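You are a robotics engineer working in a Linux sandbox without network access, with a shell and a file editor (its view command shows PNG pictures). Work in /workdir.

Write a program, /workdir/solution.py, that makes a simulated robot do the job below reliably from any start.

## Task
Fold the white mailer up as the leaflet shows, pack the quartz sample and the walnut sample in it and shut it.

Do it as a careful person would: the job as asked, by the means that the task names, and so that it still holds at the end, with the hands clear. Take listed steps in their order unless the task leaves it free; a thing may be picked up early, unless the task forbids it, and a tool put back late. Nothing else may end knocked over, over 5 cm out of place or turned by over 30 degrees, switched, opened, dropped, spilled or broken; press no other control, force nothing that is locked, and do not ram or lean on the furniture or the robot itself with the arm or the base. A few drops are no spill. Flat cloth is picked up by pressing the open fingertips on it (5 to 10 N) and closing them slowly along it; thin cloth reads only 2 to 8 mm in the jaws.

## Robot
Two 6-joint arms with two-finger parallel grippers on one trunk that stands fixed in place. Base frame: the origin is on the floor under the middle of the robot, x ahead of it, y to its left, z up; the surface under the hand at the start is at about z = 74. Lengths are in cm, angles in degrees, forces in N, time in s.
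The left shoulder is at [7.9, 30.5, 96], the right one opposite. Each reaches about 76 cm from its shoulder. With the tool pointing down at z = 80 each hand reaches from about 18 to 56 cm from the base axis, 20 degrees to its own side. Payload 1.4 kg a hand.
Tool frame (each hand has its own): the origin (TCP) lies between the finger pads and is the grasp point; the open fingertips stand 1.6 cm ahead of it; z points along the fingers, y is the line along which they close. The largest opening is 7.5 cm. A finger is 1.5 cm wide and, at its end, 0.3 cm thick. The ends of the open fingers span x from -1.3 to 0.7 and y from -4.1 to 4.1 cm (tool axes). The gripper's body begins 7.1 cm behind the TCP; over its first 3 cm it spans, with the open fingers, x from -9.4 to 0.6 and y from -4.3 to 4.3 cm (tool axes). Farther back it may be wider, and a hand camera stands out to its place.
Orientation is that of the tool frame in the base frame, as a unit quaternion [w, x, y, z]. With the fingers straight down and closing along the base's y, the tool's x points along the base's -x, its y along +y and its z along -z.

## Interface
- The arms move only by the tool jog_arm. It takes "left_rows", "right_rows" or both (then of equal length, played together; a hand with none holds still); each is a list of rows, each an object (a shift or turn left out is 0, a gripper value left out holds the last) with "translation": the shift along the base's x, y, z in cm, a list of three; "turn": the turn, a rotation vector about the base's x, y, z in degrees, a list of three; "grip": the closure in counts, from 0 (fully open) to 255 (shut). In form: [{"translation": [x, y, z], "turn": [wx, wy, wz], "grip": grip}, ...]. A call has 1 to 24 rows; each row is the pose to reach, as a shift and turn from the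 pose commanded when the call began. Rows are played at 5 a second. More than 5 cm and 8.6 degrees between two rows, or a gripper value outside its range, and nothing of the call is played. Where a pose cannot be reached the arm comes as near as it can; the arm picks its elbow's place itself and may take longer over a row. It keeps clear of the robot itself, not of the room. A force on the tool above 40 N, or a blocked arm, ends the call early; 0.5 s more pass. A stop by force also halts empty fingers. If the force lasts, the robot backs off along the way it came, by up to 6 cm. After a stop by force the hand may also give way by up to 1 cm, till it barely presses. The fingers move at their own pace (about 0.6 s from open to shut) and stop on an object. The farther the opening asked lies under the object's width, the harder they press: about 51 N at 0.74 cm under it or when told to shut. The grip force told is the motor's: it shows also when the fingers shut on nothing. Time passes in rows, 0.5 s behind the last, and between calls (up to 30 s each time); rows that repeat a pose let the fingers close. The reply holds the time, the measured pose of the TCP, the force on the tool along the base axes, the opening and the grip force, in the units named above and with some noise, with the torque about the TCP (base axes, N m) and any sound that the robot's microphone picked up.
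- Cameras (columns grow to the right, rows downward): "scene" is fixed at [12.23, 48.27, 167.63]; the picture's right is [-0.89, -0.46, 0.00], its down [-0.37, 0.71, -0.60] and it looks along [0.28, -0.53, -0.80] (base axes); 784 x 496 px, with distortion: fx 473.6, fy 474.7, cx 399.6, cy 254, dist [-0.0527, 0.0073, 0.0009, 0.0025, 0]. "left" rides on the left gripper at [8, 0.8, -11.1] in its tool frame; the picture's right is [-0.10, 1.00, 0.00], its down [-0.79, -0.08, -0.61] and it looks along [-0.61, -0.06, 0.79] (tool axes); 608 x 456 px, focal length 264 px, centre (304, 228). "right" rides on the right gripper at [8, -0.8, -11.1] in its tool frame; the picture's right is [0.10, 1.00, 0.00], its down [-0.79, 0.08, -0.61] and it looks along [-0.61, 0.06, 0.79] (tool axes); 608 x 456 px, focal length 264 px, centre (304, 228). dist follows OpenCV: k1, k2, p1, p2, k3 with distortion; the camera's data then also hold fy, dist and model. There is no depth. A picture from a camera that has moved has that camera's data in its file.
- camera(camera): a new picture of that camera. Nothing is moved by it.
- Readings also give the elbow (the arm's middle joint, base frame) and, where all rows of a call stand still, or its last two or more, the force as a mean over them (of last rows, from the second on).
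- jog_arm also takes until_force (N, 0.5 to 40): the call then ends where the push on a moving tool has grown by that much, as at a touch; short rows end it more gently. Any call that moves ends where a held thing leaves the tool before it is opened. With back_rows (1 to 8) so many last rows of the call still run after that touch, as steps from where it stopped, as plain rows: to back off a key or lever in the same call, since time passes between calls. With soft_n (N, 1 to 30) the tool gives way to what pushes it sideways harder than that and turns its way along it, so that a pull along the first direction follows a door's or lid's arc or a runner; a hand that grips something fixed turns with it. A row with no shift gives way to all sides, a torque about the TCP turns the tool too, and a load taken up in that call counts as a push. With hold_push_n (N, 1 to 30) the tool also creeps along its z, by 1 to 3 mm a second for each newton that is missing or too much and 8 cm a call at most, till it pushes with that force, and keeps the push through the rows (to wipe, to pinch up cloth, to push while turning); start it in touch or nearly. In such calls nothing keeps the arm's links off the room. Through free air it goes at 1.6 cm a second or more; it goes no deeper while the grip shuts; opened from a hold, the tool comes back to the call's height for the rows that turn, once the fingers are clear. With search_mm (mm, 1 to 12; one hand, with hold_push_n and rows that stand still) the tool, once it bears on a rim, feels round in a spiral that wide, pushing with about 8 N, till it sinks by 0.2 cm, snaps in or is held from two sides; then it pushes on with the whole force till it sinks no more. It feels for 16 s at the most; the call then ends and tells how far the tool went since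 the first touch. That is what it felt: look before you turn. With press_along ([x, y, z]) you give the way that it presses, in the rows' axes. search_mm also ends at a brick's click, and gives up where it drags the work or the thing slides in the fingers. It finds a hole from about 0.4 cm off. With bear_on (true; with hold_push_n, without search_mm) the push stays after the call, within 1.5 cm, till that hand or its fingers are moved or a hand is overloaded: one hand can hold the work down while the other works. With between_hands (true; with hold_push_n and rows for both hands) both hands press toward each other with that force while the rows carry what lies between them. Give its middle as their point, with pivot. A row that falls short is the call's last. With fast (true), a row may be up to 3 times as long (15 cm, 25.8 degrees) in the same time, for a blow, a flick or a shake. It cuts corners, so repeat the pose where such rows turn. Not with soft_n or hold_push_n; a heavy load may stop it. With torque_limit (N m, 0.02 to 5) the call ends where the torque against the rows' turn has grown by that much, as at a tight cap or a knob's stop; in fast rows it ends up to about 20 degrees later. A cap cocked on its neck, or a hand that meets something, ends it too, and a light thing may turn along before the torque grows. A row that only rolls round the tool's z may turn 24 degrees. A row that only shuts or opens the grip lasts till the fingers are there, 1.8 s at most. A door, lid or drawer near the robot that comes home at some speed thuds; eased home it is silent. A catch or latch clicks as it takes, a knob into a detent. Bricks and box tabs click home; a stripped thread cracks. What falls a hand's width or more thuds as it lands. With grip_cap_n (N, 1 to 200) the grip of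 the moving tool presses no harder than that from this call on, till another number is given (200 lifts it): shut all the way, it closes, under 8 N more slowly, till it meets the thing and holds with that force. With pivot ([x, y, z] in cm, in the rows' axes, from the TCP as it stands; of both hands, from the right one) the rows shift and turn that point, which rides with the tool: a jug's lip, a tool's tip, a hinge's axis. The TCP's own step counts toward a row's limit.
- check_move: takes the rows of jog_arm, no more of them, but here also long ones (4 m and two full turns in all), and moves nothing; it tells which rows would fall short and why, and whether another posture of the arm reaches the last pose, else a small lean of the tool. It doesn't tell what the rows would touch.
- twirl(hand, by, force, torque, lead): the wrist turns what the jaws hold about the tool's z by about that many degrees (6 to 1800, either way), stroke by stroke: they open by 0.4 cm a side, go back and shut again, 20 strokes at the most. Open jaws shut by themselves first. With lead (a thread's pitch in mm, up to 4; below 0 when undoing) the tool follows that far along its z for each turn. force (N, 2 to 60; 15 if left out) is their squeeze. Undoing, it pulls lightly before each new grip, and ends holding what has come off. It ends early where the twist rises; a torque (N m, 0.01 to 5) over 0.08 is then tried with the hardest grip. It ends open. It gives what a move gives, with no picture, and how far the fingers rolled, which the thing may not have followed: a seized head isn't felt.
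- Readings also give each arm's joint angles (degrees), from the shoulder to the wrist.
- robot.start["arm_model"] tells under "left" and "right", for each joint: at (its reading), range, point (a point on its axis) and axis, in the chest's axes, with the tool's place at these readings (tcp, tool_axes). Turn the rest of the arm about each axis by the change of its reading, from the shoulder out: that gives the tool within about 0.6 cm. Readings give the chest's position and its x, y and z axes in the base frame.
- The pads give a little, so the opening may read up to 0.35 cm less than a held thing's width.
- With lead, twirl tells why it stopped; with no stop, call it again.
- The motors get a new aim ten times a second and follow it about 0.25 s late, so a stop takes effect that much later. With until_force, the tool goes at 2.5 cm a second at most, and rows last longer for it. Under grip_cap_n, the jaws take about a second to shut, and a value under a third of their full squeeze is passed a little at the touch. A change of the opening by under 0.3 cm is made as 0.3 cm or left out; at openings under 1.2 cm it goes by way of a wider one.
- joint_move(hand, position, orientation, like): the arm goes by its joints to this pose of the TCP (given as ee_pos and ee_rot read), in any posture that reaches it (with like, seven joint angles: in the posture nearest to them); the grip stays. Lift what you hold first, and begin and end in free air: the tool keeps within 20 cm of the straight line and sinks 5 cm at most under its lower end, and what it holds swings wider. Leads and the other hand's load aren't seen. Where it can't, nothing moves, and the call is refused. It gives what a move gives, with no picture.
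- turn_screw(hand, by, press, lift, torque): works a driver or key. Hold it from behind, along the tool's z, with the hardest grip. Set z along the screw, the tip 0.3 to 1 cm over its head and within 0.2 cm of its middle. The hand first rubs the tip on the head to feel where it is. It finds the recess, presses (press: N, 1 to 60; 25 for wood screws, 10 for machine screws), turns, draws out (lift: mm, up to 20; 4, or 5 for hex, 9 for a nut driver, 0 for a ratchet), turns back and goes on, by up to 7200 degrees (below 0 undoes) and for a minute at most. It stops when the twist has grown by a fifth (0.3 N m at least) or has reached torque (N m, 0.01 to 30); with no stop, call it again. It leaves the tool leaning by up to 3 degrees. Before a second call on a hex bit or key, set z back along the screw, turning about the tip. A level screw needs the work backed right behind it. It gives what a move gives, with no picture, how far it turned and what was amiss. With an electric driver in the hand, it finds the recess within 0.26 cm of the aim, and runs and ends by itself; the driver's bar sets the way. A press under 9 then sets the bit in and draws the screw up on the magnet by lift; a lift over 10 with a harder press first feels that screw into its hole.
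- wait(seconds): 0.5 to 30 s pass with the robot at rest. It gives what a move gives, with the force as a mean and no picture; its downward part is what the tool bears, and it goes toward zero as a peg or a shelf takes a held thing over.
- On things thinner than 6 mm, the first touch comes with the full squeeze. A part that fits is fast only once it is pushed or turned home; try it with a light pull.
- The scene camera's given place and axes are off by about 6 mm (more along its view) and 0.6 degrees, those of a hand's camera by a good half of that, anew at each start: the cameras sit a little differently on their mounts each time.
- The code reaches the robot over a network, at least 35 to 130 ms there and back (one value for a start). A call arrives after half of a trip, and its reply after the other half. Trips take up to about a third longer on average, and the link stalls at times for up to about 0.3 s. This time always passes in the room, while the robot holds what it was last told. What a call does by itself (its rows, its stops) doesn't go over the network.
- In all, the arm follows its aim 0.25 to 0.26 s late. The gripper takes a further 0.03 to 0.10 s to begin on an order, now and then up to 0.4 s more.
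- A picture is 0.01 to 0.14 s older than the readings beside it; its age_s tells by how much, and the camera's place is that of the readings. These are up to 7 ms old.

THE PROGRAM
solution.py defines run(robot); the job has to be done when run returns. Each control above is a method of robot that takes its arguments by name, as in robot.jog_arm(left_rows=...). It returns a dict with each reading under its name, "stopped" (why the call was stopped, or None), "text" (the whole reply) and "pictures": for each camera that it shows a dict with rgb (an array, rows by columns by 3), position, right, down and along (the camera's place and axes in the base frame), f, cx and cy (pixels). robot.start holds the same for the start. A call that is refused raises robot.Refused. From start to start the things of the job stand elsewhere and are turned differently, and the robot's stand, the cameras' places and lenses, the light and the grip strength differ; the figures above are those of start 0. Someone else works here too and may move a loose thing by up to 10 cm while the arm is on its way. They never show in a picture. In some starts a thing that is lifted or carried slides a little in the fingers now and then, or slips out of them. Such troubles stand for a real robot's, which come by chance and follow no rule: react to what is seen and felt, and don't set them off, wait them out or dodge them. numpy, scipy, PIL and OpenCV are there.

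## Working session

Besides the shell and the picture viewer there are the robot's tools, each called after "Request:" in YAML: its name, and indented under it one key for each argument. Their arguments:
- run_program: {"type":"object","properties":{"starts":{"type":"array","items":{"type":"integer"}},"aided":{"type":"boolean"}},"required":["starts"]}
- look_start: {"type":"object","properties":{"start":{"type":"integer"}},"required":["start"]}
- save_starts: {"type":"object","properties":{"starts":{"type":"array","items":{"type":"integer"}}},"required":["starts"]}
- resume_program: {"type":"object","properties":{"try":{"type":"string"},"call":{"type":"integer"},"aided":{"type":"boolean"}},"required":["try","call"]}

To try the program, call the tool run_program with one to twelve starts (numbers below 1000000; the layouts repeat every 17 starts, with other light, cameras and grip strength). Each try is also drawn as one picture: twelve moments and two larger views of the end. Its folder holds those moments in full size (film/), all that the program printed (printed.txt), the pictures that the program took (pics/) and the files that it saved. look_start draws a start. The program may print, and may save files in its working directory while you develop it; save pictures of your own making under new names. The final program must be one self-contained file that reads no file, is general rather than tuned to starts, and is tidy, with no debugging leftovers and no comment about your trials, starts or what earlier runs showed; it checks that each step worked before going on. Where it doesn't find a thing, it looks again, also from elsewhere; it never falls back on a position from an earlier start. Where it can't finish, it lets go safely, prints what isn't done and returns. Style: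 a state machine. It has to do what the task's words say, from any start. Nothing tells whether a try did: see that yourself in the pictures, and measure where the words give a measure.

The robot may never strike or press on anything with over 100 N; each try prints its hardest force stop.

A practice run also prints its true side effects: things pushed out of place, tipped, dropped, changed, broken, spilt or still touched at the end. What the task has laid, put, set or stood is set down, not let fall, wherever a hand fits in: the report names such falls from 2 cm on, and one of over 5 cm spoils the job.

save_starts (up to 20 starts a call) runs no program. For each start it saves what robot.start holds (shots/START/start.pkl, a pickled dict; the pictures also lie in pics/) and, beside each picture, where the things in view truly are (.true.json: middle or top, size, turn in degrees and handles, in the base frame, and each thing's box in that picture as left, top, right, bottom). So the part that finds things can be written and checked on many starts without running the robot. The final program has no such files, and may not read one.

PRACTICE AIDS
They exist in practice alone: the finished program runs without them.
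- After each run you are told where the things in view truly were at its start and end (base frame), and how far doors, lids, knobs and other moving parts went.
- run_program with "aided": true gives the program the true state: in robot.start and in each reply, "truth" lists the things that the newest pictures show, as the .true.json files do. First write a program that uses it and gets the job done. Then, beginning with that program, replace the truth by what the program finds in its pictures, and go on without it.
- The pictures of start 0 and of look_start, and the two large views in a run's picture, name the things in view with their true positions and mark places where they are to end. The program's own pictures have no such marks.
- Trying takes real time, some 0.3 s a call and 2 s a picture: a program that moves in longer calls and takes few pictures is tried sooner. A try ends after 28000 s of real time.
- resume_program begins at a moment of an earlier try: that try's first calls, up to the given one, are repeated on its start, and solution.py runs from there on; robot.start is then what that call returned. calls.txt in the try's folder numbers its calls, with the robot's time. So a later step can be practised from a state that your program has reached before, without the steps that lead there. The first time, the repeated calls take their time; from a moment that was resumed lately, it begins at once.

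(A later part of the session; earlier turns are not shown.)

```bash
cd /workdir; cat src/60_job.py src/61_slide.py
```

```text
# ------------------------------------------------------------------ the job

EYE, SIGHT = np.array([8, 0, -11.1]), unit((-0.36, 0, 0.93))
BEARINGS = ((90, 110, 70, 130, 160), (150, 170, 130), (55, 70, 40))
ON_BENCH = np.array([1, 1, 0, 0, 0, 3.0])
HELD = np.array([1, 1, 0.3, 2, 1, 3.0])


def leaning(toward, lean, camera):
    """The tool's axes with its wrist leaning toward one heading and its camera on the side of another."""
    c, s = cos_sin(lean)
    return axes_from(-c * Z - s * heading(toward), heading(camera))


def moved(tool, shift):
    return pose(tool[:3, 3] + shift, tool[:3, :3])


def raised(tool, height):
    return moved(tool, height * Z)


def withdrawn(tool, distance):
    return tool @ pose(-distance * Z)


class Stance:
    """Poses of a hand, given in the mailer's frame, mirrored in x if asked, with heights above its underside."""

    def __init__(self, mailer, mirror=1):
        self.origin = carry(mailer.frame, -Z * CARD / 2)
        self.axes = mailer.frame[:3, :3] * (mirror, 1, 1)

    def point(self, place):
        return self.origin + self.axes @ place

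    def local(self, point):
        return self.axes.T @ (point - self.origin)

    def hand(self, tip, lean=(0, 0), camera=180):
        """The fingertips at tip, the wrist leaning toward +x and +y by lean, the camera on the side of that heading."""
        axes = axes_from(-self.axes @ [*np.tan(np.radians(lean)), 1], self.axes @ heading(camera))
        return pose(self.point(tip) - axes @ TIP, axes)


def by_finger(tool, opening, side):
    """The pose of open jaws whose finger toward side stands where the tool's shut fingers stood."""
    return tool @ pose(-np.sign(tool[:3, 1] @ side) * opening / 2 * Y)


def behind(angle, radius, gap=0.45):
    """Where, across a crease and above the bench, a fingertip pushes its flap to this angle."""
    c, s = cos_sin(angle)
    return radius * c + gap * s, CARD / 2 + radius * s - gap * c


class Worker:
    """What is known of the bench, and the motions and looks that all steps share."""

    def __init__(self, robot):
        self.rig = Rig(robot)
        self.mailer = None
        self.edge = None
        self.clutter = distance_map(GRID[..., 0] > 57)
        self.samples = {}
        self.packed = []
        self.locked = set()
        self.exacting = False
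        self.lookouts = itertools.cycle([[(38, 40), (40, 14)], [(32, 44), (46, 28)], [(44, 44), (32, 24)]])
        self.holding = self.rig.holding

    def room(self, hand, mailer=None):
        rig, mate = self.rig, other(hand)
        return Room(rig.arm(hand), rig.opening(hand), rig.arm(mate).balls(rig.joints(mate), rig.opening(mate)),
                    mailer or self.mailer, self.samples.values(), self.clutter)

    def merit(self, hand, path, mailer=None, fingers=False):
        """How roomy a list of poses is, for the joints and for the arm; the fingers count only if asked."""
        postures = [self.rig.arm(hand).joints(tool) for tool in path]
        return min(min(map(joint_margin, postures)) / 4, self.room(hand, mailer).clearance(postures, fingers).min())

    def go(self, hand, tool, opening=None):
        """Bring a hand to a pose by a clear way."""
        rig, room = self.rig, self.room(hand)
        opening = rig.jaws[hand] if opening is None else opening
        room.opening = max(room.opening, opening)
        goal = room.arm.joints(tool)
        way = joint_margin(goal) > 0 and (room.way(rig.joints(hand), goal, 2.0) or room.way(rig.joints(hand), goal, 0.8))
        if not way:
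            raise Setback(f'the {hand} hand finds no clear way')
        path = [room.arm.tool(joints) for a, b in zip(way, way[1:])
                for joints in np.linspace(a, b, int(joint_span(a, b) / 6) + 2)[1:]]
        self.move({hand: path}, {hand: opening}, step=4, rest=1)

    def move(self, paths, jaws=None, **options):
        if not self.rig.move(paths, jaws, **options):
            raise Setback('a move was cut short')

    def grip_on(self, hand, panel='front'):
        """For a hand that pinches a panel, the function that gives its pose for each state of the mailer."""
        grip = inverse(self.mailer.frames()[panel]) @ self.rig.tool(hand)
        grip = pose(grip[:3, 3] * (1, 1, 0), axes_from(grip[:3, 2] * (1, 1, 0), grip[:3, 0] * (1, 1, 0)))
        return lambda mailer, angle: mailer.folded({panel: angle}).frames()[panel] @ grip

    def bear_down(self, hand, tool, newtons):
        """Aim a hand deeper and deeper below a pose till it presses that hard; the depth that this took."""
        self.move({hand: [tool]}, rest=2)
        free = self.rig.force(hand)[2]
        for depth in np.arange(0.4, 1.5, 0.2):
            self.move({hand: [raised(tool, -depth)]}, rest=2)
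            if self.rig.force(hand)[2] - free > newtons - 2:
                break
        return depth

    def feel_down(self, hand):
        """Lower a hand till it touches something; the height of its fingertips above the bench."""
        def height():
            return carry(self.rig.tool(hand), TIP)[2] - BENCH
        self.rig.move({hand: [raised(self.rig.tool(hand), -height())]}, step=0.4, until_force=9)
        return height()

    def let_go(self, hand, opening=3.0, distance=5.0):
        self.holding.discard(hand)
        self.move({}, {hand: opening}, rest=2)
        self.move({hand: [withdrawn(self.rig.target[hand], distance)]}, step=1.5)

    def park(self, hand):
        side = OWN_SIDE[hand]
        self.go(hand, pose((26, side * 44, 94), leaning(0, 0, 180 + side * 35)))

    def overlook(self, hand, point, opening=None, bearings=BEARINGS[0]):
        """Hold a hand above its side of the bench, its camera toward a point."""
        side, tools = OWN_SIDE[hand], []
        for lean, bearing, far in itertools.product((15, 25, 5, 38, 50), bearings, (34, 30, 38)):
            axes = leaning(side * bearing, lean, side * bearing)
            tools.append(pose(point - far * axes @ SIGHT - axes @ EYE, axes))
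        self.go(hand, max(tools, key=lambda tool: min(2.5, self.merit(hand, [tool], fingers=True))), opening)

    def look(self):
        return [self.rig.look(camera) for camera in CAMERAS]

    def survey(self, creases=None, hands=HANDS):
        """Observe the mailer with the free hands held above it, if need be from other sides."""
        for bearings in BEARINGS:
            for hand in hands:
                if hand not in self.holding:
                    self.overlook(hand, self.mailer.centre + 3 * Z, bearings=bearings)
            try:
                return self.observe(self.look(), creases)
            except Setback:
                if bearings is BEARINGS[-1]:
                    raise

    def observe(self, views, creases=None, guesses=None):
        """Fit the mailer to pictures, and search round its place if it is not there.

        creases names those that may have changed, singly or in groups, each with the angles that are worth a try."""
        creases = {(names,) if names in PANELS else names: angles for names, angles in (creases or {}).items()}
        spread = {name: 8.0 if name in sum(creases, ()) else 1.0 * (abs(angle) > 5)
                  for name, angle in self.mailer.angles.items()}

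        def best_of(mailers, **options):
            box = HELD if self.holding else ON_BENCH
            return max((Fit(views, mailer, self.rig.calibration, box, spread, **options) for mailer in mailers),
                       key=lambda fit: fit.score)

        def refined(mailers):
            fit = best_of(mailers)
            for names, angles in creases.items():
                angles = angles or fit.mailer.angles[names[0]] + np.array([-7, 7])
                fit = best_of([fit.mailer] + [fit.mailer.folded(dict.fromkeys(names, angle)) for angle in angles])
            return fit
        fit = refined(guesses or [self.mailer if self.holding else self.mailer.level()])
        for yaws in ((0,), (-40, -20, 20, 40)):
            if fit.share() < 0.5 and not self.holding:
                around = [self.mailer.level().moved(shifted((x, y, 0, 0, 0, yaw)))
                          for x, y, yaw in itertools.product(range(-10, 11, 4), range(-10, 11, 4), yaws)]
                fit = max(fit, refined([best_of(around, reaches=(30, 20, 12, 6)).mailer]), key=lambda fit: fit.score)
        self.fit = fit  # dev
        self.trace('seen')
        if fit.share() < 0.42:
            raise Setback('the mailer does not look as it should')
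        self.mailer = fit.mailer

    def confirm(self):
        """Make sure, just before touching it, that the mailer is still where it was."""
        before = self.mailer
        self.observe(self.look())
        if not self.lies_at(before, 1, 4):
            raise Setback('the mailer is no longer where it was')
        self.mailer = before

    def lies_at(self, place, distance, angle):
        return bool((np.array(apart(self.mailer.level().frame, place.level().frame)) < (distance, angle)).all())


class Explorer(Worker):
    """Finds what is on the bench, and the robot's own errors."""

    def look_round(self, spots):
        views = []
        for x, y in spots:
            for hand in HANDS:
                self.overlook(hand, np.array([x, OWN_SIDE[hand] * y, BENCH]), OPEN)
            views += [self.rig.look(hand) for hand in HANDS]
        return views

    def covered(self):
        """The cells of the map on and just round the mailer."""
        return distance_map(footprint(self.mailer.outlines().values())) < 1.5

    def viewpoints(self, hand, count):
        """Roomy poses, as unlike as may be, from which a hand's camera sees the blank past its fingers."""
        random, room, postures = np.random.default_rng(1), self.room(hand), []
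        for _ in range(900):
            axes = leaning(random.uniform(0, 360), random.uniform(0, 60), random.uniform(0, 360))
            sight = axes @ SIGHT
            tool = pose(carry(self.mailer.frame, 2 * Y) - sight * random.uniform(23, 30) - axes @ EYE, axes)
            joints = room.arm.joints(tool)
            if sight[2] < -0.55 and joint_margin(joints) > 8 and room.clearance([joints])[0] > 3.5:
                postures.append(joints)
        if len(postures) <= count:
            raise Setback(f'the {hand} hand cannot look at the blank')
        spread, chosen = np.array(postures) * (2, 1, 1, 1, 2, 0.5), [0]
        while len(chosen) <= count:
            chosen.append(int(np.linalg.norm(spread[:, None] - spread[chosen], axis=2).min(1).argmax()))
        return [room.arm.tool(postures[k]) for k in sorted(chosen[1:], key=lambda k: postures[k][5])]

    def calibrate(self):
        """Learn the errors of joints and cameras from pictures of the flat blank."""
        rig, views, errors = self.rig, [], np.zeros((3, 18))
        self.park(HANDS[1])
        for index, hand in enumerate(HANDS):
            for tool in self.viewpoints(hand, 8):
                self.go(hand, tool, OPEN)
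                views.append(rig.look(hand))
            errors[index, 12:15] = mount_shift(views[-8:])
            self.park(hand)
        views.append(rig.look('scene'))
        first = Calibration(errors)
        views = [view.place(first) for view in views]
        fit = Fit(views, find_blank(views), first, ON_BENCH, {}, (30, 20, 12, 8, 5, 3, 2), calibrate=True)
        self.fit = fit  # dev
        self.trace('seen')
        if fit.share() < 0.75:
            raise Setback('the pictures of the blank do not agree')
        self.mailer = fit.mailer
        rig.recalibrate(fit.calibration)
        return views

    def samples_in(self, views):
        """The samples that pictures show on the open bench."""
        off_bench = (GRID[..., 0] < self.edge + 0.5) | (GRID[..., 0] > 75) | (np.abs(GRID[..., 1]) > 66)
        views = [view.without(self.mailer.outlines().values()) for view in views]
        return find_samples(views, (self.clutter < 3) | off_bench)

    def explore(self):
        spots = next(self.lookouts)
        views = self.look_round(spots) + [self.rig.look('scene')]
        self.mailer = find_blank(views)
        self.clutter = distance_map(find_clutter(views, self.covered()))
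        more = self.calibrate()
        views = [view.place(self.rig.calibration) for view in views]
        self.clutter = distance_map(find_clutter(views + more, self.covered()))
        self.edge = find_edge([view for view in views + more if view.camera in HANDS], self.covered())
        if self.edge is None:
            raise Setback("the bench's edge does not show")
        self.note_samples(views)

    def note_samples(self, views):
        """Share out the samples that are not yet packed between the hands, looking from elsewhere if one is missing."""
        hands = [hand for hand in HANDS if hand not in self.packed]
        for _ in range(3):
            found = self.samples_in(views)[:len(hands)]
            if len(found) == len(hands):
                self.samples = dict(zip(hands, sorted(found, key=lambda frame: -frame[1, 3])))
                self.trace(f'samples {[(f[:2, 3], round(yaw_of(f))) for f in self.samples.values()]} edge {self.edge:.1f}', ())
                return
            views = self.look_round(next(self.lookouts)) + [self.rig.look('scene')]
        raise Setback('a sample is not to be seen')


HOLD_R = 3.4


class Slider(Worker):
    """Moves the box about by its raised front wall."""

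    def wall_grasp(self, side, x, lean, camera):
        """A pose of jaws round the front wall, from above."""
        angle = self.mailer.angles['front']
        y, z = behind(angle, HOLD_R + (len(self.packed) > 1), 0)
        return Stance(self.mailer, side).hand((x, -FLOOR_Y - y, z), (lean, angle - 90), camera)

    def pinch_wall(self, hand, tool):
        self.go(hand, withdrawn(tool, 5), 3.5)
        self.confirm()
        self.move({hand: [tool]}, step=1.2)
        self.move({}, {hand: SHUT}, rest=3)
        if self.rig.opening(hand) < 0.1:
            raise Setback('the jaws have missed the front wall')
        self.holding.add(hand)
        return self.grip_on(hand)

    def slide_box(self, goal):
        """Slide the box by its front wall to the goal, with a new hold where the wrist runs out of play."""
        for _ in range(6):
            if self.lies_at(goal, *((0.6, 2.5) if self.exacting else (1.3, 5))):
                return
            start, self.exacting = self.mailer, False
            boxes = [Mailer(between(start.frame, goal.frame, share), start.angles) for share in np.linspace(0, 1, 19)]
            plans = []
            for hand, x, lean, camera in itertools.product(HANDS, (-2.8, 2.8), (0, -20, 20, -35, 35), (0, 180)):
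                tools = [box.frame @ inverse(start.frame) @ self.wall_grasp(1, x, lean, camera) for box in boxes]
                merits = [min(self.merit(hand, [tool], box), joint_margin(self.rig.arm(hand).joints(withdrawn(tool, 5))))
                          for tool, box in zip(tools, boxes)]
                count = next((k for k, merit in enumerate(merits) if merit < 1), len(merits))
                plans.append((count + min(merits[:count] + [3]) / 4 - abs(lean) / 100, count, hand, tools[0]))
            _, count, hand, tool = max(plans, key=lambda plan: plan[0])
            if count < 3:
                break
            grip = self.pinch_wall(hand, tool)
            self.move({hand: [grip(box, start.angles['front']) for box in boxes[:count]]}, rest=2)
            self.mailer = boxes[count - 1]
            self.let_go(hand)
            self.survey({'front': (), 'back': ()})
        raise Setback('the box will not slide into place')
```

```bash
cd /workdir; cat src/65_drag.py src/70_walls.py src/85_run.py
```

```text
BLANK_MIDDLE = np.array([0, 5.0, 0])
PRESS_SPOTS = np.array([(x, y, 0.0) for x, y in both_halves(
    [(4, -9.3), (12, -8.6), (13.2, -3), (13.2, 3), (19.5, -2), (19.5, 2), (12, 8.6), (11.2, 17.8), (4, 19), (3.5, 25.5)])])
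CREEP = 1.15


class Dragger(Worker):
    """Slides the flat blank about under two fingertips."""

    def drag_blank(self):
        """Slide the blank to the open middle of the bench, turn it there, and slide a side flap out over the edge."""
        goal = Mailer.lying(max(30.8, self.edge + 11.7), np.interp(self.edge, (21, 22, 32), (18, 14, 11)), 181)
        clearing = np.array([max(38, self.edge + 13), 7, goal.centre[2]])
        for _ in range(12):
            for hand in HANDS:
                self.overlook(hand, carry(self.mailer.frame, BLANK_MIDDLE))
            views = self.look()
            self.observe(views, guesses=[self.mailer.level(), Mailer(find_blank(views).frame, self.mailer.angles)])
            middle, turn = carry(self.mailer.frame, BLANK_MIDDLE), wrap(goal.yaw - self.mailer.yaw)
            shift = carry(goal.frame, BLANK_MIDDLE) - middle
            if abs(goal.centre[0] - self.mailer.centre[0]) < 1.1 and abs(shift[1]) < 2.5 and abs(turn) < 5:
                return
            if abs(turn) > 25:
                shift = clearing - middle
                turn = turn if np.linalg.norm(shift) < 8 else 0
            shift = shift * 16 / max(16.0, np.linalg.norm(shift))
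            turn = np.clip(turn, -52, 52)
            self.stroke(middle, CREEP * shift, CREEP * turn)
            self.mailer = Mailer(pose(shift) @ turned(Z, middle, turn) @ self.mailer.frame, self.mailer.angles)
        raise Setback('the blank will not slide into place')

    def stroke_path(self, hand, middle, shift, turn):
        """The way of one hand's fingertips, on a flap well out to its side."""
        ideal, plans = middle + 16 * OWN_SIDE[hand] * heading(90 - turn / 2), []
        flat = PRESS_SPOTS[((PRESS_SPOTS[:, 1] < FLOOR_Y) | (self.mailer.angles['back'] < 8))
                           & ((PRESS_SPOTS[:, 1] > -FLOOR_Y) | (self.mailer.angles['front'] < 8))]
        for spot in sorted(carry(self.mailer.frame, flat), key=lambda p: np.linalg.norm(p - ideal))[:5]:
            tips = [carry(turned(Z, middle, share * turn), spot) + share * shift for share in np.linspace(0, 1, 6)]
            for lean in (12, 25, 40):
                path = []
                for tip in tips:
                    toward = math.degrees(math.atan2(*(SHOULDER[hand][:3, 3] - tip)[1::-1]))
                    axes = leaning(toward - 25 * OWN_SIDE[hand], lean, toward)
                    path.append(pose((*tip[:2], BENCH - 0.2) - axes @ TIP, axes))
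                inside = min(tip[0] for tip in tips) - self.edge - 1
                plans.append((min(2.0, inside, self.merit(hand, path)), path))
        return max(plans, key=lambda plan: plan[0])[1]

    def stroke(self, middle, shift, turn):
        """Press two fingertips on the blank and lead them on, aiming beyond by as much as the arms give way."""
        rig, paths = self.rig, {}
        for hand in HANDS:
            paths[hand] = self.stroke_path(hand, middle, shift, turn)
            self.go(hand, raised(paths[hand][0], 3), SHUT)
        self.move({hand: [raised(path[0], 1.2), path[0], path[0]] for hand, path in paths.items()}, step=1)
        self.trace('pressed')
        going = rig.move({hand: path[1:] for hand, path in paths.items()}, step=1.5)
        for _ in range(4):
            short = {hand: (carry(path[-1], TIP) - carry(rig.tool(hand), TIP)) * (1, 1, 0) for hand, path in paths.items()}
            self.trace(f'short {list(short.values())}')
            if not going or max(map(np.linalg.norm, short.values())) < 0.7:
                break
            if max(np.linalg.norm(rig.strain(hand)) for hand in HANDS) > 5:
                break
            going = rig.move({hand: [moved(rig.target[hand], short[hand])] for hand in HANDS}, step=0.6, rest=1)
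        ends = {hand: moved(rig.target[hand], -rig.strain(hand) * (1, 1, 0)) for hand in HANDS}
        self.move({hand: [raised(end, 0.3), raised(end, 1), raised(end, 3)] for hand, end in ends.items()}, step=1.2)


PINCH_X, PINCH_R = 1.5, 3.0
PUSH_X, PUSH_R, FORK = 2.2, 4.8, 5.0
TILT, LOW, SWING = 17, 26, 96
SKEW = turned(-Y, TIP, 11)


class WallFolder(Slider):
    """Raises the back and front walls while a side flap points at the robot and the lid to its right."""

    def crosswise(self):
        """The stance with x away from the robot."""
        return Stance(self.mailer.level(), -1)

    @staticmethod
    def jaws_round_front(mailer, radius):
        """The left jaws' pose round the front wall, so far from its crease."""
        at = Stance(Mailer(mailer.frames()['front']), -1)
        return at.hand((PINCH_X, -FLOOR_Y - radius, -0.6 + (radius - PINCH_R) * 0.15), (0, -68)) @ SKEW

    def tip_blank(self):
        """Press the side flap down over the bench's edge, so that the blank tips up."""
        at, flat = self.crosswise(), self.mailer
        pivot = at.local((self.edge, flat.centre[1], BENCH))[0]
        spot = max(pivot - 3.5, -15.5)

        def tipped(tilt):
            return Mailer(turned(-Y, np.array([self.edge, 0, BENCH]), tilt) @ flat.frame, {**flat.angles, 'outer+': -7})
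        self.go('left', self.jaws_round_front(tipped(TILT), 10), 4.0)
        depth = (pivot - spot) * math.tan(math.radians(TILT))
        presses = [[at.hand((spot, y, z), (lean, tilt), camera) for z in (1.8, -depth)]
                   for lean in (15, 25, 35, 45) for y in (0, 3) for tilt in (0, 12, 24) for camera in (90, -90, 45, -45)]
        above, down = max(presses, key=lambda path: min(2.5, self.merit('right', [*path, withdrawn(path[0], 3)])))
        self.go('right', above, SHUT)
        self.confirm()
        self.holding.add('right')
        for _ in range(4):
            self.move({'right': [down]}, step=0.7, rest=2)
            self.observe(self.look(), guesses=[tipped(tilt) for tilt in range(4, 31, 4)])
            tilt = math.degrees(math.acos(self.mailer.frame[2, 2]))
            if 13 < tilt < 25:
                return above
            down = raised(down, (tilt - TILT) * 0.05)
        raise Setback('the blank does not tip')

    def take_front(self):
        """Take the front wall by its faces."""
        at, flat, above = self.crosswise(), self.mailer, None
        if flat.angles['front'] < LOW:
            above = self.tip_blank()
        else:
            self.go('left', self.jaws_round_front(flat, 9), 3.0)
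        self.move({'left': [self.jaws_round_front(self.mailer, radius) for radius in (9, PINCH_R)]}, step=1)
        self.move({}, {'left': SHUT}, rest=3)
        self.trace('pinched')
        if self.rig.opening('left') < 0.1:
            raise Setback('the jaws have missed the front wall')
        self.holding.add('left')
        if above is not None:
            self.move({'right': [above, withdrawn(above, 3)]}, step=1.5)
            self.holding.discard('right')
        c, s = cos_sin(LOW)
        low = at.hand((PINCH_X, -FLOOR_Y - PINCH_R * c, 0.3 + PINCH_R * s), (0, LOW - 90)) @ SKEW
        self.move({'left': [low]}, step=1, turn=4)
        self.see_held(flat)

    def see_held(self, place):
        """Observe the blank while its front wall is held low: the stiff crease may lift the floor a little."""
        self.mailer = place.folded({'front': LOW})
        self.overlook('right', place.centre)
        lifted = place.moved(turned(X, PANELS['back'].crease, -5))
        self.observe(self.look(), {'front': (), 'back': ()},
                     [self.mailer, lifted.folded({'front': LOW - 5, 'back': place.angles['back'] + 5})])

    def start_back(self):
        """Slide the blank clear of the robot and start the back wall's crease."""
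        place = Mailer.lying(max(41.5, self.edge + 8.5), 12, 182)
        self.move({'left': [self.grip_on('left')(place, LOW)]}, step=1.5, turn=4, rest=1)
        self.see_held(place)
        for _ in range(3):
            if self.mailer.angles['back'] < 40:
                self.swing_floor()
        if self.mailer.angles['back'] < 40:
            raise Setback('the back wall has not taken its crease')

    def swing_floor(self):
        """Pin the back wall to the bench and swing the floor up about their crease."""
        grip, place, at = self.grip_on('left'), self.mailer.level().folded({'back': 0}), self.crosswise()

        def swung(angle):
            return grip(place.moved(turned(X, PANELS['back'].crease, -angle)), max(3, LOW - angle))

        def pin(height):
            return at.hand((PINCH_X, FLOOR_Y + 1.8, height), (0, 45))
        top = next((a for a in range(SWING, 80, -3) if joint_margin(self.rig.arm('left').joints(swung(a))) > 5), 80)
        self.go('right', pin(2.5 + self.mailer.angles['back'] / 20), SHUT)
        self.move({'right': [pin(-1.0)]}, step=0.8, rest=1)
        self.trace('pinned')
        self.move({'left': [swung(angle) for angle in np.linspace(0, top, 22)]})
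        self.rig.wait(6)
        self.trace(f'swung {top}')
        self.move({'left': [swung(angle) for angle in np.linspace(top, 50, 8)]})
        self.move({'right': [pin(0.5), pin(1.5), withdrawn(pin(2), 22)]})
        self.move({'left': [swung(angle) for angle in np.linspace(50, 0, 10)]})
        self.mailer = place.folded({'back': 48, 'front': LOW})
        self.observe(self.look(), {'back': (0, 20, 30, 40, 56), 'front': ()})

    def push_pose(self, wall, angle, depth, opening=SHUT):
        """A fingertip behind a wall that stands at this angle; toward the end it bears down by depth."""
        at, way = self.crosswise(), PANELS[wall].outward[1]
        y, z = behind(angle, PUSH_R, np.interp(angle, (50, 145), (0.2 if opening else 0.35, -0.35)))
        tip = (PUSH_X, way * (FLOOR_Y + y), z - depth * np.interp(angle, (130, 145), (0, 1)))
        lean = np.interp(angle, (45, 100, 120, 145), (40, 40, 50, 35) if opening else (76, 70, 58, 38))
        return by_finger(at.hand(tip, (0, way * lean)), opening, at.axes[:, 1] * way)

    def crease_wall(self, wall, push):
        """Push a wall over, a little farther each time, till it springs back to just short of upright."""
        depth = 1.0
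        for _ in range(5):
            if self.mailer.angles[wall] > 85:
                return
            push(depth)
            self.mailer = self.mailer.folded({wall: 84})
            self.survey({'front': (), 'back': (), wall: (20, 35, 50, 62, 74, 92)})
            if self.mailer.angles[wall] < 50:
                break
            depth += min(1.0, (87.5 - self.mailer.angles[wall]) * 0.15)
        raise Setback(f'the {wall} wall will not stay up')

    def push_back(self, depth):
        """Push the back wall over; the front wall's crease, bent meanwhile, keeps the floor down."""
        grip, place = self.grip_on('left'), self.mailer.level().moved(pose(-0.3 * Z))
        angles = np.linspace(self.mailer.angles['back'] - 4, 145, 20)
        self.go('right', withdrawn(self.push_pose('back', angles[0], 0), 2), SHUT)
        self.move({'right': [self.push_pose('back', angle, depth) for angle in angles],
                   'left': [grip(place, np.interp(angle, (90, 125), (60, LOW))) for angle in angles]})
        self.rig.wait(7)
        self.trace('held')
        self.move({'right': [self.push_pose('back', angle, depth) for angle in np.linspace(145, 70, 12)]})
        self.mailer = self.mailer.level().folded({'front': LOW})

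    def raise_back(self):
        self.crease_wall('back', self.push_back)

    def start_front(self):
        """Turn the front wall up in the jaws, and let go of it."""
        grip, place = self.grip_on('left'), self.mailer.level().moved(pose(-0.2 * Z))
        self.park('right')
        self.move({'left': [grip(place, angle) for angle in np.linspace(LOW, 107, 18)]})
        self.rig.wait(6)
        self.move({'left': [grip(place, angle) for angle in np.linspace(107, 62, 8)]})
        self.let_go('left')
        self.mailer = self.mailer.folded({'front': 60})
        self.survey({'front': (0, 20, 40, 52), 'back': ()})
        if self.mailer.angles['front'] < 35:
            raise Setback('the front wall has not taken its crease')

    def push_front(self, depth):
        """Bring the front wall upright in the jaws, open them and push on, against a finger behind the box."""
        at, rest = self.crosswise(), self.mailer.angles['front']

        def pinch(angle):
            y, z = behind(angle, PUSH_R, 0)
            return at.hand((PUSH_X, -FLOOR_Y - y, z), (0, angle - 90))

        def foot(angle):
            return at.hand((PUSH_X, FLOOR_Y + np.interp(angle, (100, 135), (0.1, -0.5)), 1.0), (0, 58))

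        def sweep(angles):
            self.move({'left': [self.push_pose('front', angle, depth, FORK) for angle in angles],
                       'right': [foot(angle) for angle in angles]})
        self.go('right', withdrawn(foot(0), 2), SHUT)
        self.go('left', withdrawn(pinch(rest), 4), 3.0)
        self.confirm()
        self.move({'left': [pinch(rest)], 'right': [withdrawn(foot(0), 0.4)]}, step=1)
        self.move({}, {'left': SHUT}, rest=3)
        self.move({'left': [raised(pinch(angle), -0.2) for angle in np.linspace(rest, 100, 8)], 'right': [foot(0)]})
        self.trace('upright')
        widths = np.linspace(0.5, FORK, 6)
        self.move({'left': [by_finger(pinch(100), width, -at.axes[:, 1]) for width in widths]}, {'left': widths})
        self.move({'left': [self.push_pose('front', 100, 0, FORK)]}, turn=4)
        sweep(np.linspace(100, 145, 12))
        self.rig.wait(7)
        self.trace('held')
        sweep(np.linspace(145, 70, 12))
        self.move({hand: [withdrawn(self.rig.target[hand], 5)] for hand in HANDS})

    def raise_front(self):
        self.slide_box(Mailer.lying(max(41.5, self.edge + 8.5), 10.5, 182))
        self.crease_wall('front', self.push_front)


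# ------------------------------------------------------------------ the state machine

WALLS, TOP = ('back', 'front'), ('lid', 'tuck')
EARS, WINGS = (tuple(name for name in HINGES if kind in name) for kind in ('ear', 'wing'))
DOUBLE_WALLS = tuple(side_creases(side) for side in SIDES)
TRIES = 4

State = collections.namedtuple('State', 'purpose after_success after_setback creases')
STATES = {
    'explore': State('find the things on the bench', 'clear_samples', 'explore', ()),
    'clear_samples': State('move the samples aside', 'drag_blank', 'clear_samples', ()),
    'drag_blank': State('slide the blank to the edge', 'take_front', 'drag_blank', WALLS),
    'take_front': State('take hold of the front wall', 'start_back', 'drag_blank', WALLS),
    'start_back': State('crease the back wall', 'raise_back', 'drag_blank', WALLS),
    'raise_back': State('raise the back wall', 'start_front', 'drag_blank', WALLS),
    'start_front': State('crease the front wall', 'raise_front', 'drag_blank', WALLS),
    'raise_front': State('raise the front wall', 'fold_ears', 'raise_front', WALLS),
    'fold_ears': State('fold the ears in', 'make_sides', 'fold_ears', WALLS + EARS),
    'make_sides': State('roll and lock the side walls', 'pack_samples', 'make_sides', WALLS + DOUBLE_WALLS),
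    'pack_samples': State('pack the samples', 'fold_wings', 'pack_samples', ('lid',)),
    'fold_wings': State("fold the lid's wings in", 'lower_lid', 'fold_wings', ('lid',) + WINGS),
    'lower_lid': State('crease the lid', 'crease_tuck', 'lower_lid', TOP),
    'crease_tuck': State('crease the tuck flap', 'tuck_in', 'lower_lid', TOP),
    'tuck_in': State('tuck the flap in', 'press_lid', 'lower_lid', TOP),
    'press_lid': State('shut the lid', None, 'lower_lid', TOP),
}


class Job(Closer, Dragger, Packer):
    """Works through the states; after a setback it lets go, takes stock and goes on from what it finds."""

    def release(self):
        """Set down what is carried, take the strain off both hands, open them and draw them back."""
        rig = self.rig
        for hand in HANDS:
            if self.holds_sample(hand):
                self.feel_down(hand)
            self.holding.discard(hand)
            rig.move({hand: [rig.tool(hand)]}, step=1, grip_cap_n=200)
            if rig.opening(hand) > 0.1:
                rig.move({}, {hand: min(OPEN, rig.opening(hand) + 2)}, rest=3)
        for hand in HANDS:
            if self.room(hand).clearance([rig.joints(hand)])[0] < 2:
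                rig.move({hand: [withdrawn(rig.target[hand], 5)]}, step=1)

    def take_stock(self, state):
        """See anew where the mailer lies, and how far the creases that a state works on are folded."""
        self.release()
        self.exacting = True
        if state != 'explore':
            self.survey(dict.fromkeys(STATES[state].creases, (0, 15, 30, 45, 60, 75, 90)))

    def stand_clear(self):
        for hand in HANDS:
            try:
                self.park(hand)
            except Setback:
                self.rig.move({hand: [withdrawn(self.rig.target[hand], 10)]})

    def run(self, state='explore'):
        setbacks, upset = collections.Counter(), False
        while state and setbacks[state] < TRIES:
            try:
                if upset:
                    self.take_stock(state)
                self.trace('STATE ' + state)
                getattr(self, state)()
                state, upset = STATES[state].after_success, False
            except (Setback, self.rig.robot.Refused) as setback:
                print(f'Setback while trying to {STATES[state].purpose}: {setback}.')
                self.trace(f'SETBACK {setback}')
                setbacks[state] += 1
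                if setbacks[state] < TRIES:
                    state, upset = STATES[state].after_setback, True
        if state:
            self.release()
            left = list(STATES.values())[list(STATES).index(state):]
            print('Not done: ' + '; '.join(step.purpose for step in left) + '.')
        else:
            print('Done: the mailer is folded, packed and shut.')
        self.stand_clear()


def run(robot):
    Job(robot).run()
```

```bash
cd /workdir; cat dev/dry.py; cat dev/c18.py; cat dev/aid2.py; cat dev/ed.py; cat dev/mkstate.py
```

```text
# kinematic dry run: perfect robot, observations = the program's own expectations
import sys,glob,time,traceback
for _f in sorted(glob.glob('/workdir/src/[1-8]*.py')): exec(compile(open(_f).read(),_f,'exec'))
from scipy.spatial.transform import Rotation as Rot
class Bot:
    Refused=KeyError
    def __init__(s):
        s.T={h:pose((31,35*OWN_SIDE[h],96),np.diag([-1.,1,-1])) for h in HANDS}; s.o=dict.fromkeys(HANDS,7.5); s.n=0; s.rows=0; s.job=None; s.worst={}
        s.start=s.reply(); s.start['pictures']={c:{'rgb':np.full((9,9,3),99,'u1')} for c in CAMERAS}
    def reply(s):
        r={'stopped':None,'heard':'click, click'}
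        for h in HANDS:
            q=Rot.from_matrix(s.T[h][:3,:3]).as_quat(); r[h+'_ee_pos']=s.T[h][:3,3].copy(); r[h+'_ee_rot']=q[[3,0,1,2]]; r[h+'_contact_force']=[0,0,s.n*8]
            r[h+'_opening']=max(s.o[h],4.96 if s.job and s.job.state in('clear_samples','pack_samples') and any(f.name in('pick_up','set_down') for f in traceback.extract_stack()) else .23)
        return r
    def wait(s,seconds): s.n+=1; return s.reply()
    def jog_arm(s,**k):
        s.n+=1; J=s.job; T0=dict(s.T); fn=[f.name for f in traceback.extract_stack() if f.filename[-8:] not in('dry.py',) and 'src' in f.filename and f.name not in('move','jog','<genexpr>','run')]
        key='/'.join(fn[-2:]); n=len(k.get('left_rows') or k['right_rows']); s.rows+=n; assert n<=24
        for i in range(n):
            for h in HANDS:
                if h+'_rows' in k:
                    r=k[h+'_rows'][i]; new=pose(T0[h][:3,3]+r['translation'],rotation(r['turn'])@T0[h][:3,:3]); d=apart(new,s.T[h]); assert d[0]<=5 and d[1]<=8.6 and 0<=r['grip']<=255,(key,d,r)
                    s.T[h]=new; s.o[h]=7.5*(1-r['grip']/255)
            if i%2 and i<n-1: continue
            q={h:solve_joints(SHOULDER[h],s.T[h]) for h in HANDS}; B={h:J.rig.arm(h).balls(q[h],s.o[h]) for h in HANDS}
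            w=s.worst.setdefault(key,{})
            def note(a,v): w[a]=min(w.get(a,99),v)
            note('arms',(np.linalg.norm(B['left'][:,None]-B['right'],axis=2)-BALL_RADIUS-BALL_RADIUS[:,None]).min())
            for h in HANDS:
                if h+'_rows' not in k: continue
                b=B[h]; m=np.minimum(q[h]-JOINT_LOW,JOINT_HIGH-q[h]); note(h[0]+'j%d'%(m.argmin()+1),m.min()/4)
                note(h[0]+'deck',(np.linalg.norm(np.maximum(np.maximum(ROBOT_DECK[0]-b,b-ROBOT_DECK[1]),0),axis=-1)-BALL_RADIUS).min())
                note(h[0]+'bench',np.where((b[:,0]>J.edge-BALL_RADIUS)&(BALL_SIDE==0),b[:,2]-BENCH-BALL_RADIUS,9).min()+.5)
                note(h[0]+'clutter',(map_value(J.clutter,b)-BALL_RADIUS).min()+2)
                for f in J.samples.values():
                    if 'pick_up' not in fn and 'set_down' not in fn and fn[-1] not in ('clear_samples','pack_samples'): note(h[0]+'sample',(slab_distance(b,f,SAMPLE_OUTLINE,1.8)-BALL_RADIUS).min())
        return s.reply()
def print(*a,**k):
    if not str(a[0]).startswith(('Done','Setback')): __builtins__.print(*a,**k)
class Dry(Job):
    state=''; off=np.zeros(3)
    def trace(s,tag,hands=None):
        if tag.startswith('STATE'): s.state=tag[6:]
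        if tag.startswith('SETBACK'): print('  ',s.state,[f'{t.name}:{t.lineno}' for t in traceback.extract_tb(sys.exc_info()[2])][1:]); raise RuntimeError(tag)
    def look(s): s.rig.robot.n+=3; s.rig.robot.pics=getattr(s.rig.robot,'pics',0)+3; return []
    def observe(s,views,creases=None,guesses=None):
        fn=[f.name for f in traceback.extract_stack()]
        if fn[-2]=='tip_blank': s.mailer=guesses[3]
        if 'crease_wall' in fn and fn[-2]=='survey': s.mailer=s.mailer.folded({n:86 for n in('front','back') if s.mailer.angles[n]==84})
    def samples_in(s,views): return list(s.samples.values()) if s.which is None else [s.samples[s.which]]
    def pick_up(s,hand,plan): s.which=hand; return Job.pick_up(s,hand,plan)
    def slide_box(s,goal):
        was=s.mailer; Job.slide_box(s,goal)
        s.mailer=Mailer.lying(*(goal.centre[:2]+s.off[:2]),goal.yaw+s.off[2],s.mailer.angles) if s.mailer is not was else was
def dry(edge,box,samples,off=(0,0,0),limit=.8,first='clear_samples',leaflet=(57,-15)):
    global find_blank
    bot=Bot(); J=Dry(bot); bot.job=J; J.edge=edge; J.mailer=Mailer.lying(*box); J.off=np.array(off,float); J.rig.look=lambda c:None
    find_blank=lambda v:J.mailer
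    J.clutter=distance_map((GRID[...,0]>leaflet[0])&(GRID[...,1]<leaflet[1])&(GRID[...,1]>leaflet[1]-32))
    J.samples={h:pose((x,y,74.9),rotation(Z*a)) for h,(x,y,a) in zip(HANDS,samples)}; t=time.time()
    try: J.run(first)
    except RuntimeError as e: print('   STOP',e)
    print(f'edge {edge} off {off}: calls {bot.n} pics {bot.pics} rows {bot.rows} cpu {time.time()-t:.0f}', '; '.join(k+' '+','.join(f'{a}={v:.1f}' for a,v in w.items() if v<limit) for k,w in bot.worst.items() if min(w.values())<limit))
    return J
LAY={0:(23.1,(48.6,-21.3,-39),((49.8,19.7,-124),(32.3,-52.7,-122))),1:(18.4,(41.5,-7.7,-74),((37.2,21.2,24),(33.5,-48.5,-23))),2:(18.4,(53.5,13.6,126),((28.4,30.8,176),(45.6,-16.3,115))),
3:(23.4,(43.6,-1.7,-167),((47.6,28.5,165),(44.5,-50.4,-176))),4:(33.4,(48.4,-5.3,31),((44.7,41.6,-149),(47.5,-38.9,-168))),5:(23.4,(39,-6.7,-72),((59.3,19,-28),(54.1,-29.7,-100))),
6:(23.4,(40.3,-5.1,-121),((36.6,18.6,-48),(50,-51.8,62))),7:(23.3,(42.5,-5.8,162),((38.4,25.5,172),(49.9,-42,-8))),8:(28.4,(45.5,-9.2,-124),((55.4,28,-78),(43.3,-39.7,-2))),
9:(28.4,(46,2.8,-70),((51.6,32.4,-130),(49.1,-35.9,84))),10:(18.5,(31.3,-10.9,-129),((33,28.2,170),(26.2,-50.2,-145))),11:(18.5,(38.2,-2.2,-173),((35.7,31.2,-27),(42.3,-41.6,35))),
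12:(23.5,(38.3,-.4,-58),((57.8,34.8,-142),(37.7,-33,-42))),13:(28.4,(44.4,-20.4,-60),((48.6,5.9,-73),(42.7,-53.8,-155))),14:(18.5,(39.6,-15,-40),((34.7,11.8,-13),(31.5,-42.5,-55))),
15:(23.4,(44.5,-3.3,-92.3),((50.2,36.2,-170),(46.2,-32.1,-80))),16:(23.4,(49.9,-3.8,6),((33.2,24.8,-59),(42,-31.1,116)))}
def lay(n,off=(0,0,0),**k):
    e,b,s=LAY[n]; print('#',n,end=' '); return dry(e,b,s,off,leaflet=(e+41,-18),**k)
def _drag(s):
    Job.drag_blank(s); g=(max(30.8,s.edge+11.7),np.interp(s.edge,(21,22,32),(18,14,11))); o=s.off*(1.1/1.2,2.5/1.2,1)
    s.mailer=Mailer.lying(g[0]+o[0],g[1]+o[1],181+o[2],s.mailer.angles)
Dry.drag_blank=_drag
HIDE = True
def main(robot):
    J = make(robot, Job); trace = J.trace; count = [0]
    def things():
        T = robot.truth; B = inverse(true_mailer(T).frame)
        return ' '.join(f"{n[0]}{T[n + ' sample']['centre'][:2]} in{carry(B, T[n + ' sample']['centre']).round(1)} t{T[n + ' sample']['tilt']}" for n in ('quartz', 'walnut') if n + ' sample' in T)
    def t(tag, hands=HANDS):
        if tag.startswith('STATE'):
            show(J.rig, '*' + tag[6:]); J.save()
            if tag[6:] == 'fold_wings': out('*', things())
            if tag[6:] == globals().get('UNTIL'): raise RuntimeError('until')
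            return
        if tag.startswith('SETBACK'):
            import traceback, sys; out('*', [f'{t.name}:{t.lineno}' for t in traceback.extract_tb(sys.exc_info()[2])][1:])
            trace('*' + tag, hands); count[0] += 1
            if count[0] >= globals().get('MAXSB', 3): raise RuntimeError('stop')
            return
        trace(tag, hands)
        if tag == 'seen' and 'white mailer' in robot.fresh:
            m, T = J.fit.mailer, true_mailer(robot.truth)
            bad = {short(n): round(a - T.angles[n]) for n, a in m.angles.items() if abs(a - T.angles[n]) > 6 and not (n[-1] in '+-' and n[:4] != 'wing' and abs(T.angles[n] - 90) < 8) and not ('ear' in n and T.angles[n] < 0)}
            d = (m.centre - T.centre)[:2]
            if bad or np.abs(d).max() > .6 or abs(wrap(m.yaw - T.yaw)) > 2 or J.fit.share() < .55: out(f'* [{robot.n}] misfit {d.round(1)} {wrap(m.yaw - T.yaw):.0f} {bad} share {J.fit.share():.2f}')
        if tag in ('down', 'taken') and hands != HANDS: out('    ', things())
    J.trace = t
    if 'hook' in globals(): hook(J)
    J.run(globals().get('FROM', 'explore')); J.rig.wait(10); J.peek('*end'); out('*', things())
class Aid:
    fit = None
    def trace(s, tag, hands=HANDS):
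        if tag == 'seen':
            m = s.fit.mailer; out(f"      seen {m.centre.round(1)} y{m.yaw:.1f} t{math.degrees(math.acos(min(1, m.frame[2, 2]))):.0f} " + ' '.join(f'{short(n)}={a:.0f}' for n, a in m.angles.items() if abs(a) > 1.5 and not (HIDE and n[:3] not in ('lid', 'tuc', 'win') and abs(a - 90) < 4.5)), f'({s.fit.share():.2f} of {len(s.fit.sure)})'); hands = ()
        show(s.rig, tag, hands)
    def snapshot(s):
        if s.mailer is None: return None
        return dict(errors=s.rig.calibration.errors.round(3).tolist(), frame=s.mailer.frame.round(5).tolist(), angles={k: round(float(a), 1) for k, a in s.mailer.angles.items()}, edge=s.edge, packed=list(s.packed), locked=list(s.locked), command={h: c.round(5).tolist() for h, c in s.rig.command.items()}, target={h: c.round(5).tolist() for h, c in s.rig.target.items()}, holding=list(s.holding), jaws={h: float(j) for h, j in s.rig.jaws.items()}, samples={k: f.round(4).tolist() for k, f in s.samples.items()}, clutter=[(k, int(np.flatnonzero(r)[0]), int(np.flatnonzero(r)[-1])) for k, r in enumerate(s.clutter == 0) if r.any()])
    def save(s):
        out('SAVE', s.rig.robot.n); open(f'state{s.rig.robot.n}.txt', 'w').write('STATE=' + repr(s.snapshot()) + '\n')
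    def restore(s):
        s.rig.calibration = Calibration(np.array(STATE['errors'])); s.mailer = Mailer(np.array(STATE['frame']), STATE['angles']); s.edge = STATE['edge']; s.packed = list(STATE["packed"]); s.locked = set(STATE['locked']); s.holding.update(STATE.get('holding', ()))
        s.rig.command = {h: np.array(c) for h, c in STATE['command'].items()}; s.rig.target = {h: np.array(c) for h, c in STATE['target'].items()}; s.rig.jaws = STATE['jaws']; s.samples = {k: np.array(f) for k, f in STATE['samples'].items()}
        m = np.zeros(GRID.shape[:2], bool)
        for k, a, b in STATE['clutter']: m[k, a:b + 1] = True
        s.clutter = distance_map(m)
    def peek(s, tag, cameras=('left', 'right')):
        for c in cameras: s.rig.robot.camera(camera=c)
        s.trace(tag)
def make(robot, *bases):
    J = type('J', (Aid, *bases), {})(robot); robot.job = J
    if 'STATE' in globals(): J.restore()
    return J
def run(robot):
    def guarded(spy):
        try: main(spy)
        except Exception as e:
            import traceback; out('FAIL', repr(e), [f'{t.name}:{t.lineno}' for t in traceback.extract_tb(e.__traceback__)][2:])
        for c in CAMERAS: spy.camera(camera=c)
    dev_run(robot, guarded)
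def sub(f, *pairs):
    s=open('/workdir/src/'+f).read()
    for a,b in zip(pairs[::2],pairs[1::2]):
        assert s.count(a)==1,(f,s.count(a),a)
        s=s.replace(a,b)
    open('/workdir/src/'+f,'w').write(s)
def between(f,a,b):
    s=open('/workdir/src/'+f).read(); i=s.index(a); return s[i:s.index(b,i)] if b else s[i:]
# mkstate.py RUN n : the program's state after its call n -> /tmp/state.txt; prints the try's call number
exec(open('/workdir/dev/o2.py').read())
L=load(sys.argv[1]); n=int(sys.argv[2]); e=[e for e in L if e['n']==n+1][0]
open('/tmp/state.txt','w').write('STATE='+repr(e['before'])+'\n')
d=sorted(glob.glob(f'/workdir/runs/{sys.argv[1]}*'))[-1]; total=len(open(d+'/calls.txt').read().strip().split('\n'))
print(d.split('/')[-1],'call',total-L[-1]['n']+n)
```

```bash
cd /workdir; cat dev/dbg2.py; cat runs/052_start10/state103.txt | cut -c1-600
```

```text
# ---- dev only
import pickle
LOG = []; OUT = []; HIDE = False
KNOWN = ('stopped','text','time_s','pictures','truth','chest position','chest axes','taken')
def out(*a):
    OUT.append(' '.join(str(x) for x in a)); open('out.txt', 'w').write('\n'.join(OUT) + '\n')
np.set_printoptions(suppress=True, precision=2, linewidth=220, formatter={'float_kind': lambda v: f'{v:.3g}'})
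class Spy:
    def __init__(s, robot): s.r = robot; s.start = robot.start; s.Refused = robot.Refused; s.n = 0; s.truth = {t['name']: t for t in robot.start.get('truth') or []}; s.fresh = set(s.truth); s.t = 0; s.rig = None; s.job = None
    def __getattr__(s, name):
        def f(**k):
            before = s.job.snapshot() if s.job else None
            r = getattr(s.r, name)(**k); s.n += 1; s.t = r.get('time_s', s.t)
            if r.get('truth') is not None: s.fresh = {t['name'] for t in r['truth']}; s.truth.update({t['name']: t for t in r['truth']})
            LOG.append(dict(kind=name, n=s.n, args={a: b for a, b in k.items() if not a.endswith('rows')}, reply=dict(r), rows={a: b[-1] for a, b in k.items() if a.endswith('rows')}, before=before))
            if name != 'camera':
                extra = {a: b for a, b in r.items() if a not in KNOWN and not any(a.endswith(e) for e in ('ee_pos','ee_rot','contact_force','moment','opening','grasp_force','joint angles','elbow','mean force',"tool's z of"))}
                if extra or r.get('stopped'): out('   !', s.n, (r.get('stopped') or '')[:90], str({a: b for a, b in extra.items() if not a.startswith('stopped')})[:200])
            return r
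        return f
TN = {'front wall':'front','back wall':'back','lid':'lid','tuck flap':'tuck'}
for _w, _t in (('right','+'),('left','-')):
    TN.update({f'{_w} front ear':'front ear'+_t, f'{_w} back ear':'back ear'+_t, f'{_w} outer wall':'outer'+_t, f'{_w} wall top':'rim'+_t, f'{_w} inner wall':'inner'+_t, f'{_w} lid wing':'wing'+_t})
def short(n): return ''.join(w[0] for w in n[:-1].split()) + n[-1] if n[-1] in '+-' else n
def true_angles(T): return {TN[n[13:]]: t['now'] for n, t in T.items() if 'now' in t and n[13:] in TN}
def true_mailer(T):
    m = T['white mailer']; return Mailer.lying(*m['centre'][:2], m['yaw'], true_angles(T))
def show(g, tag='', hands=()):
    s = g.robot; m = s.truth.get('white mailer'); txt = ''
    if m: txt = f"{m['centre']} y{m['yaw']} t{m['tilt']}{'' if 'white mailer' in s.fresh else '?'} " + ' '.join(f"{short(TN[n[13:]])}={t['now']:.0f}{'' if n in s.fresh else '?'}" for n, t in s.truth.items() if 'now' in t and abs(t['now']) > 1.5 and not (TN[n[13:]][:3] not in ('lid', 'tuc', 'win') and HIDE and abs(t['now'] - 90) < 4.5))
    for h in hands: txt += f" | {h[0]} s{g.strain(h).round(1)} F{g.force(h).round()} o{g.opening(h)}"
    out(f'[{s.n} t={s.t:.0f}] {tag}: {txt}')
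def dev_run(robot, main):
    spy = Spy(robot); LOG.append(dict(kind='start', n=0, reply=dict(robot.start)))
    try: main(spy)
    finally: pickle.dump(LOG, open('log.pkl', 'wb'))
STATE={'errors': [[-0.493, 0.047, 0.153, -0.206, 1.75, 5.473, -0.102, -0.067, 0.043, 0.068, -0.007, 0.0, 0.512, 0.093, -0.25, -0.218, 0.023, 0.295], [-0.41, 0.025, 0.544, 0.661, 2.083, 1.504, 0.11, 0.076, -0.092, -0.063, -0.198, 0.0, -0.272, -0.153, 0.088, -0.167, 0.051, 0.004], [0.0, 0.0, 0.0, 0.0, 0.0, 0.0, 0.0, 0.0, 0.0, 0.0, 0.0, 0.0, 0.064, -0.253, 0.075, 0.322, 0.02, -0.427]], 'frame': [[-0.99969, 0.02471, 0.0, 31.45793], [-0.02471, -0.99969, 0.0, 17.73892], [0.0, 0.0, 1.0, 74.15], [0.0, 0.0, 0.0, 1.0]], 'angles': {'front': 0.0, 'back': 0.0, 'lid': 0.0, 'tuck': 0.0, 'front ear+': 0.0, 'b
```

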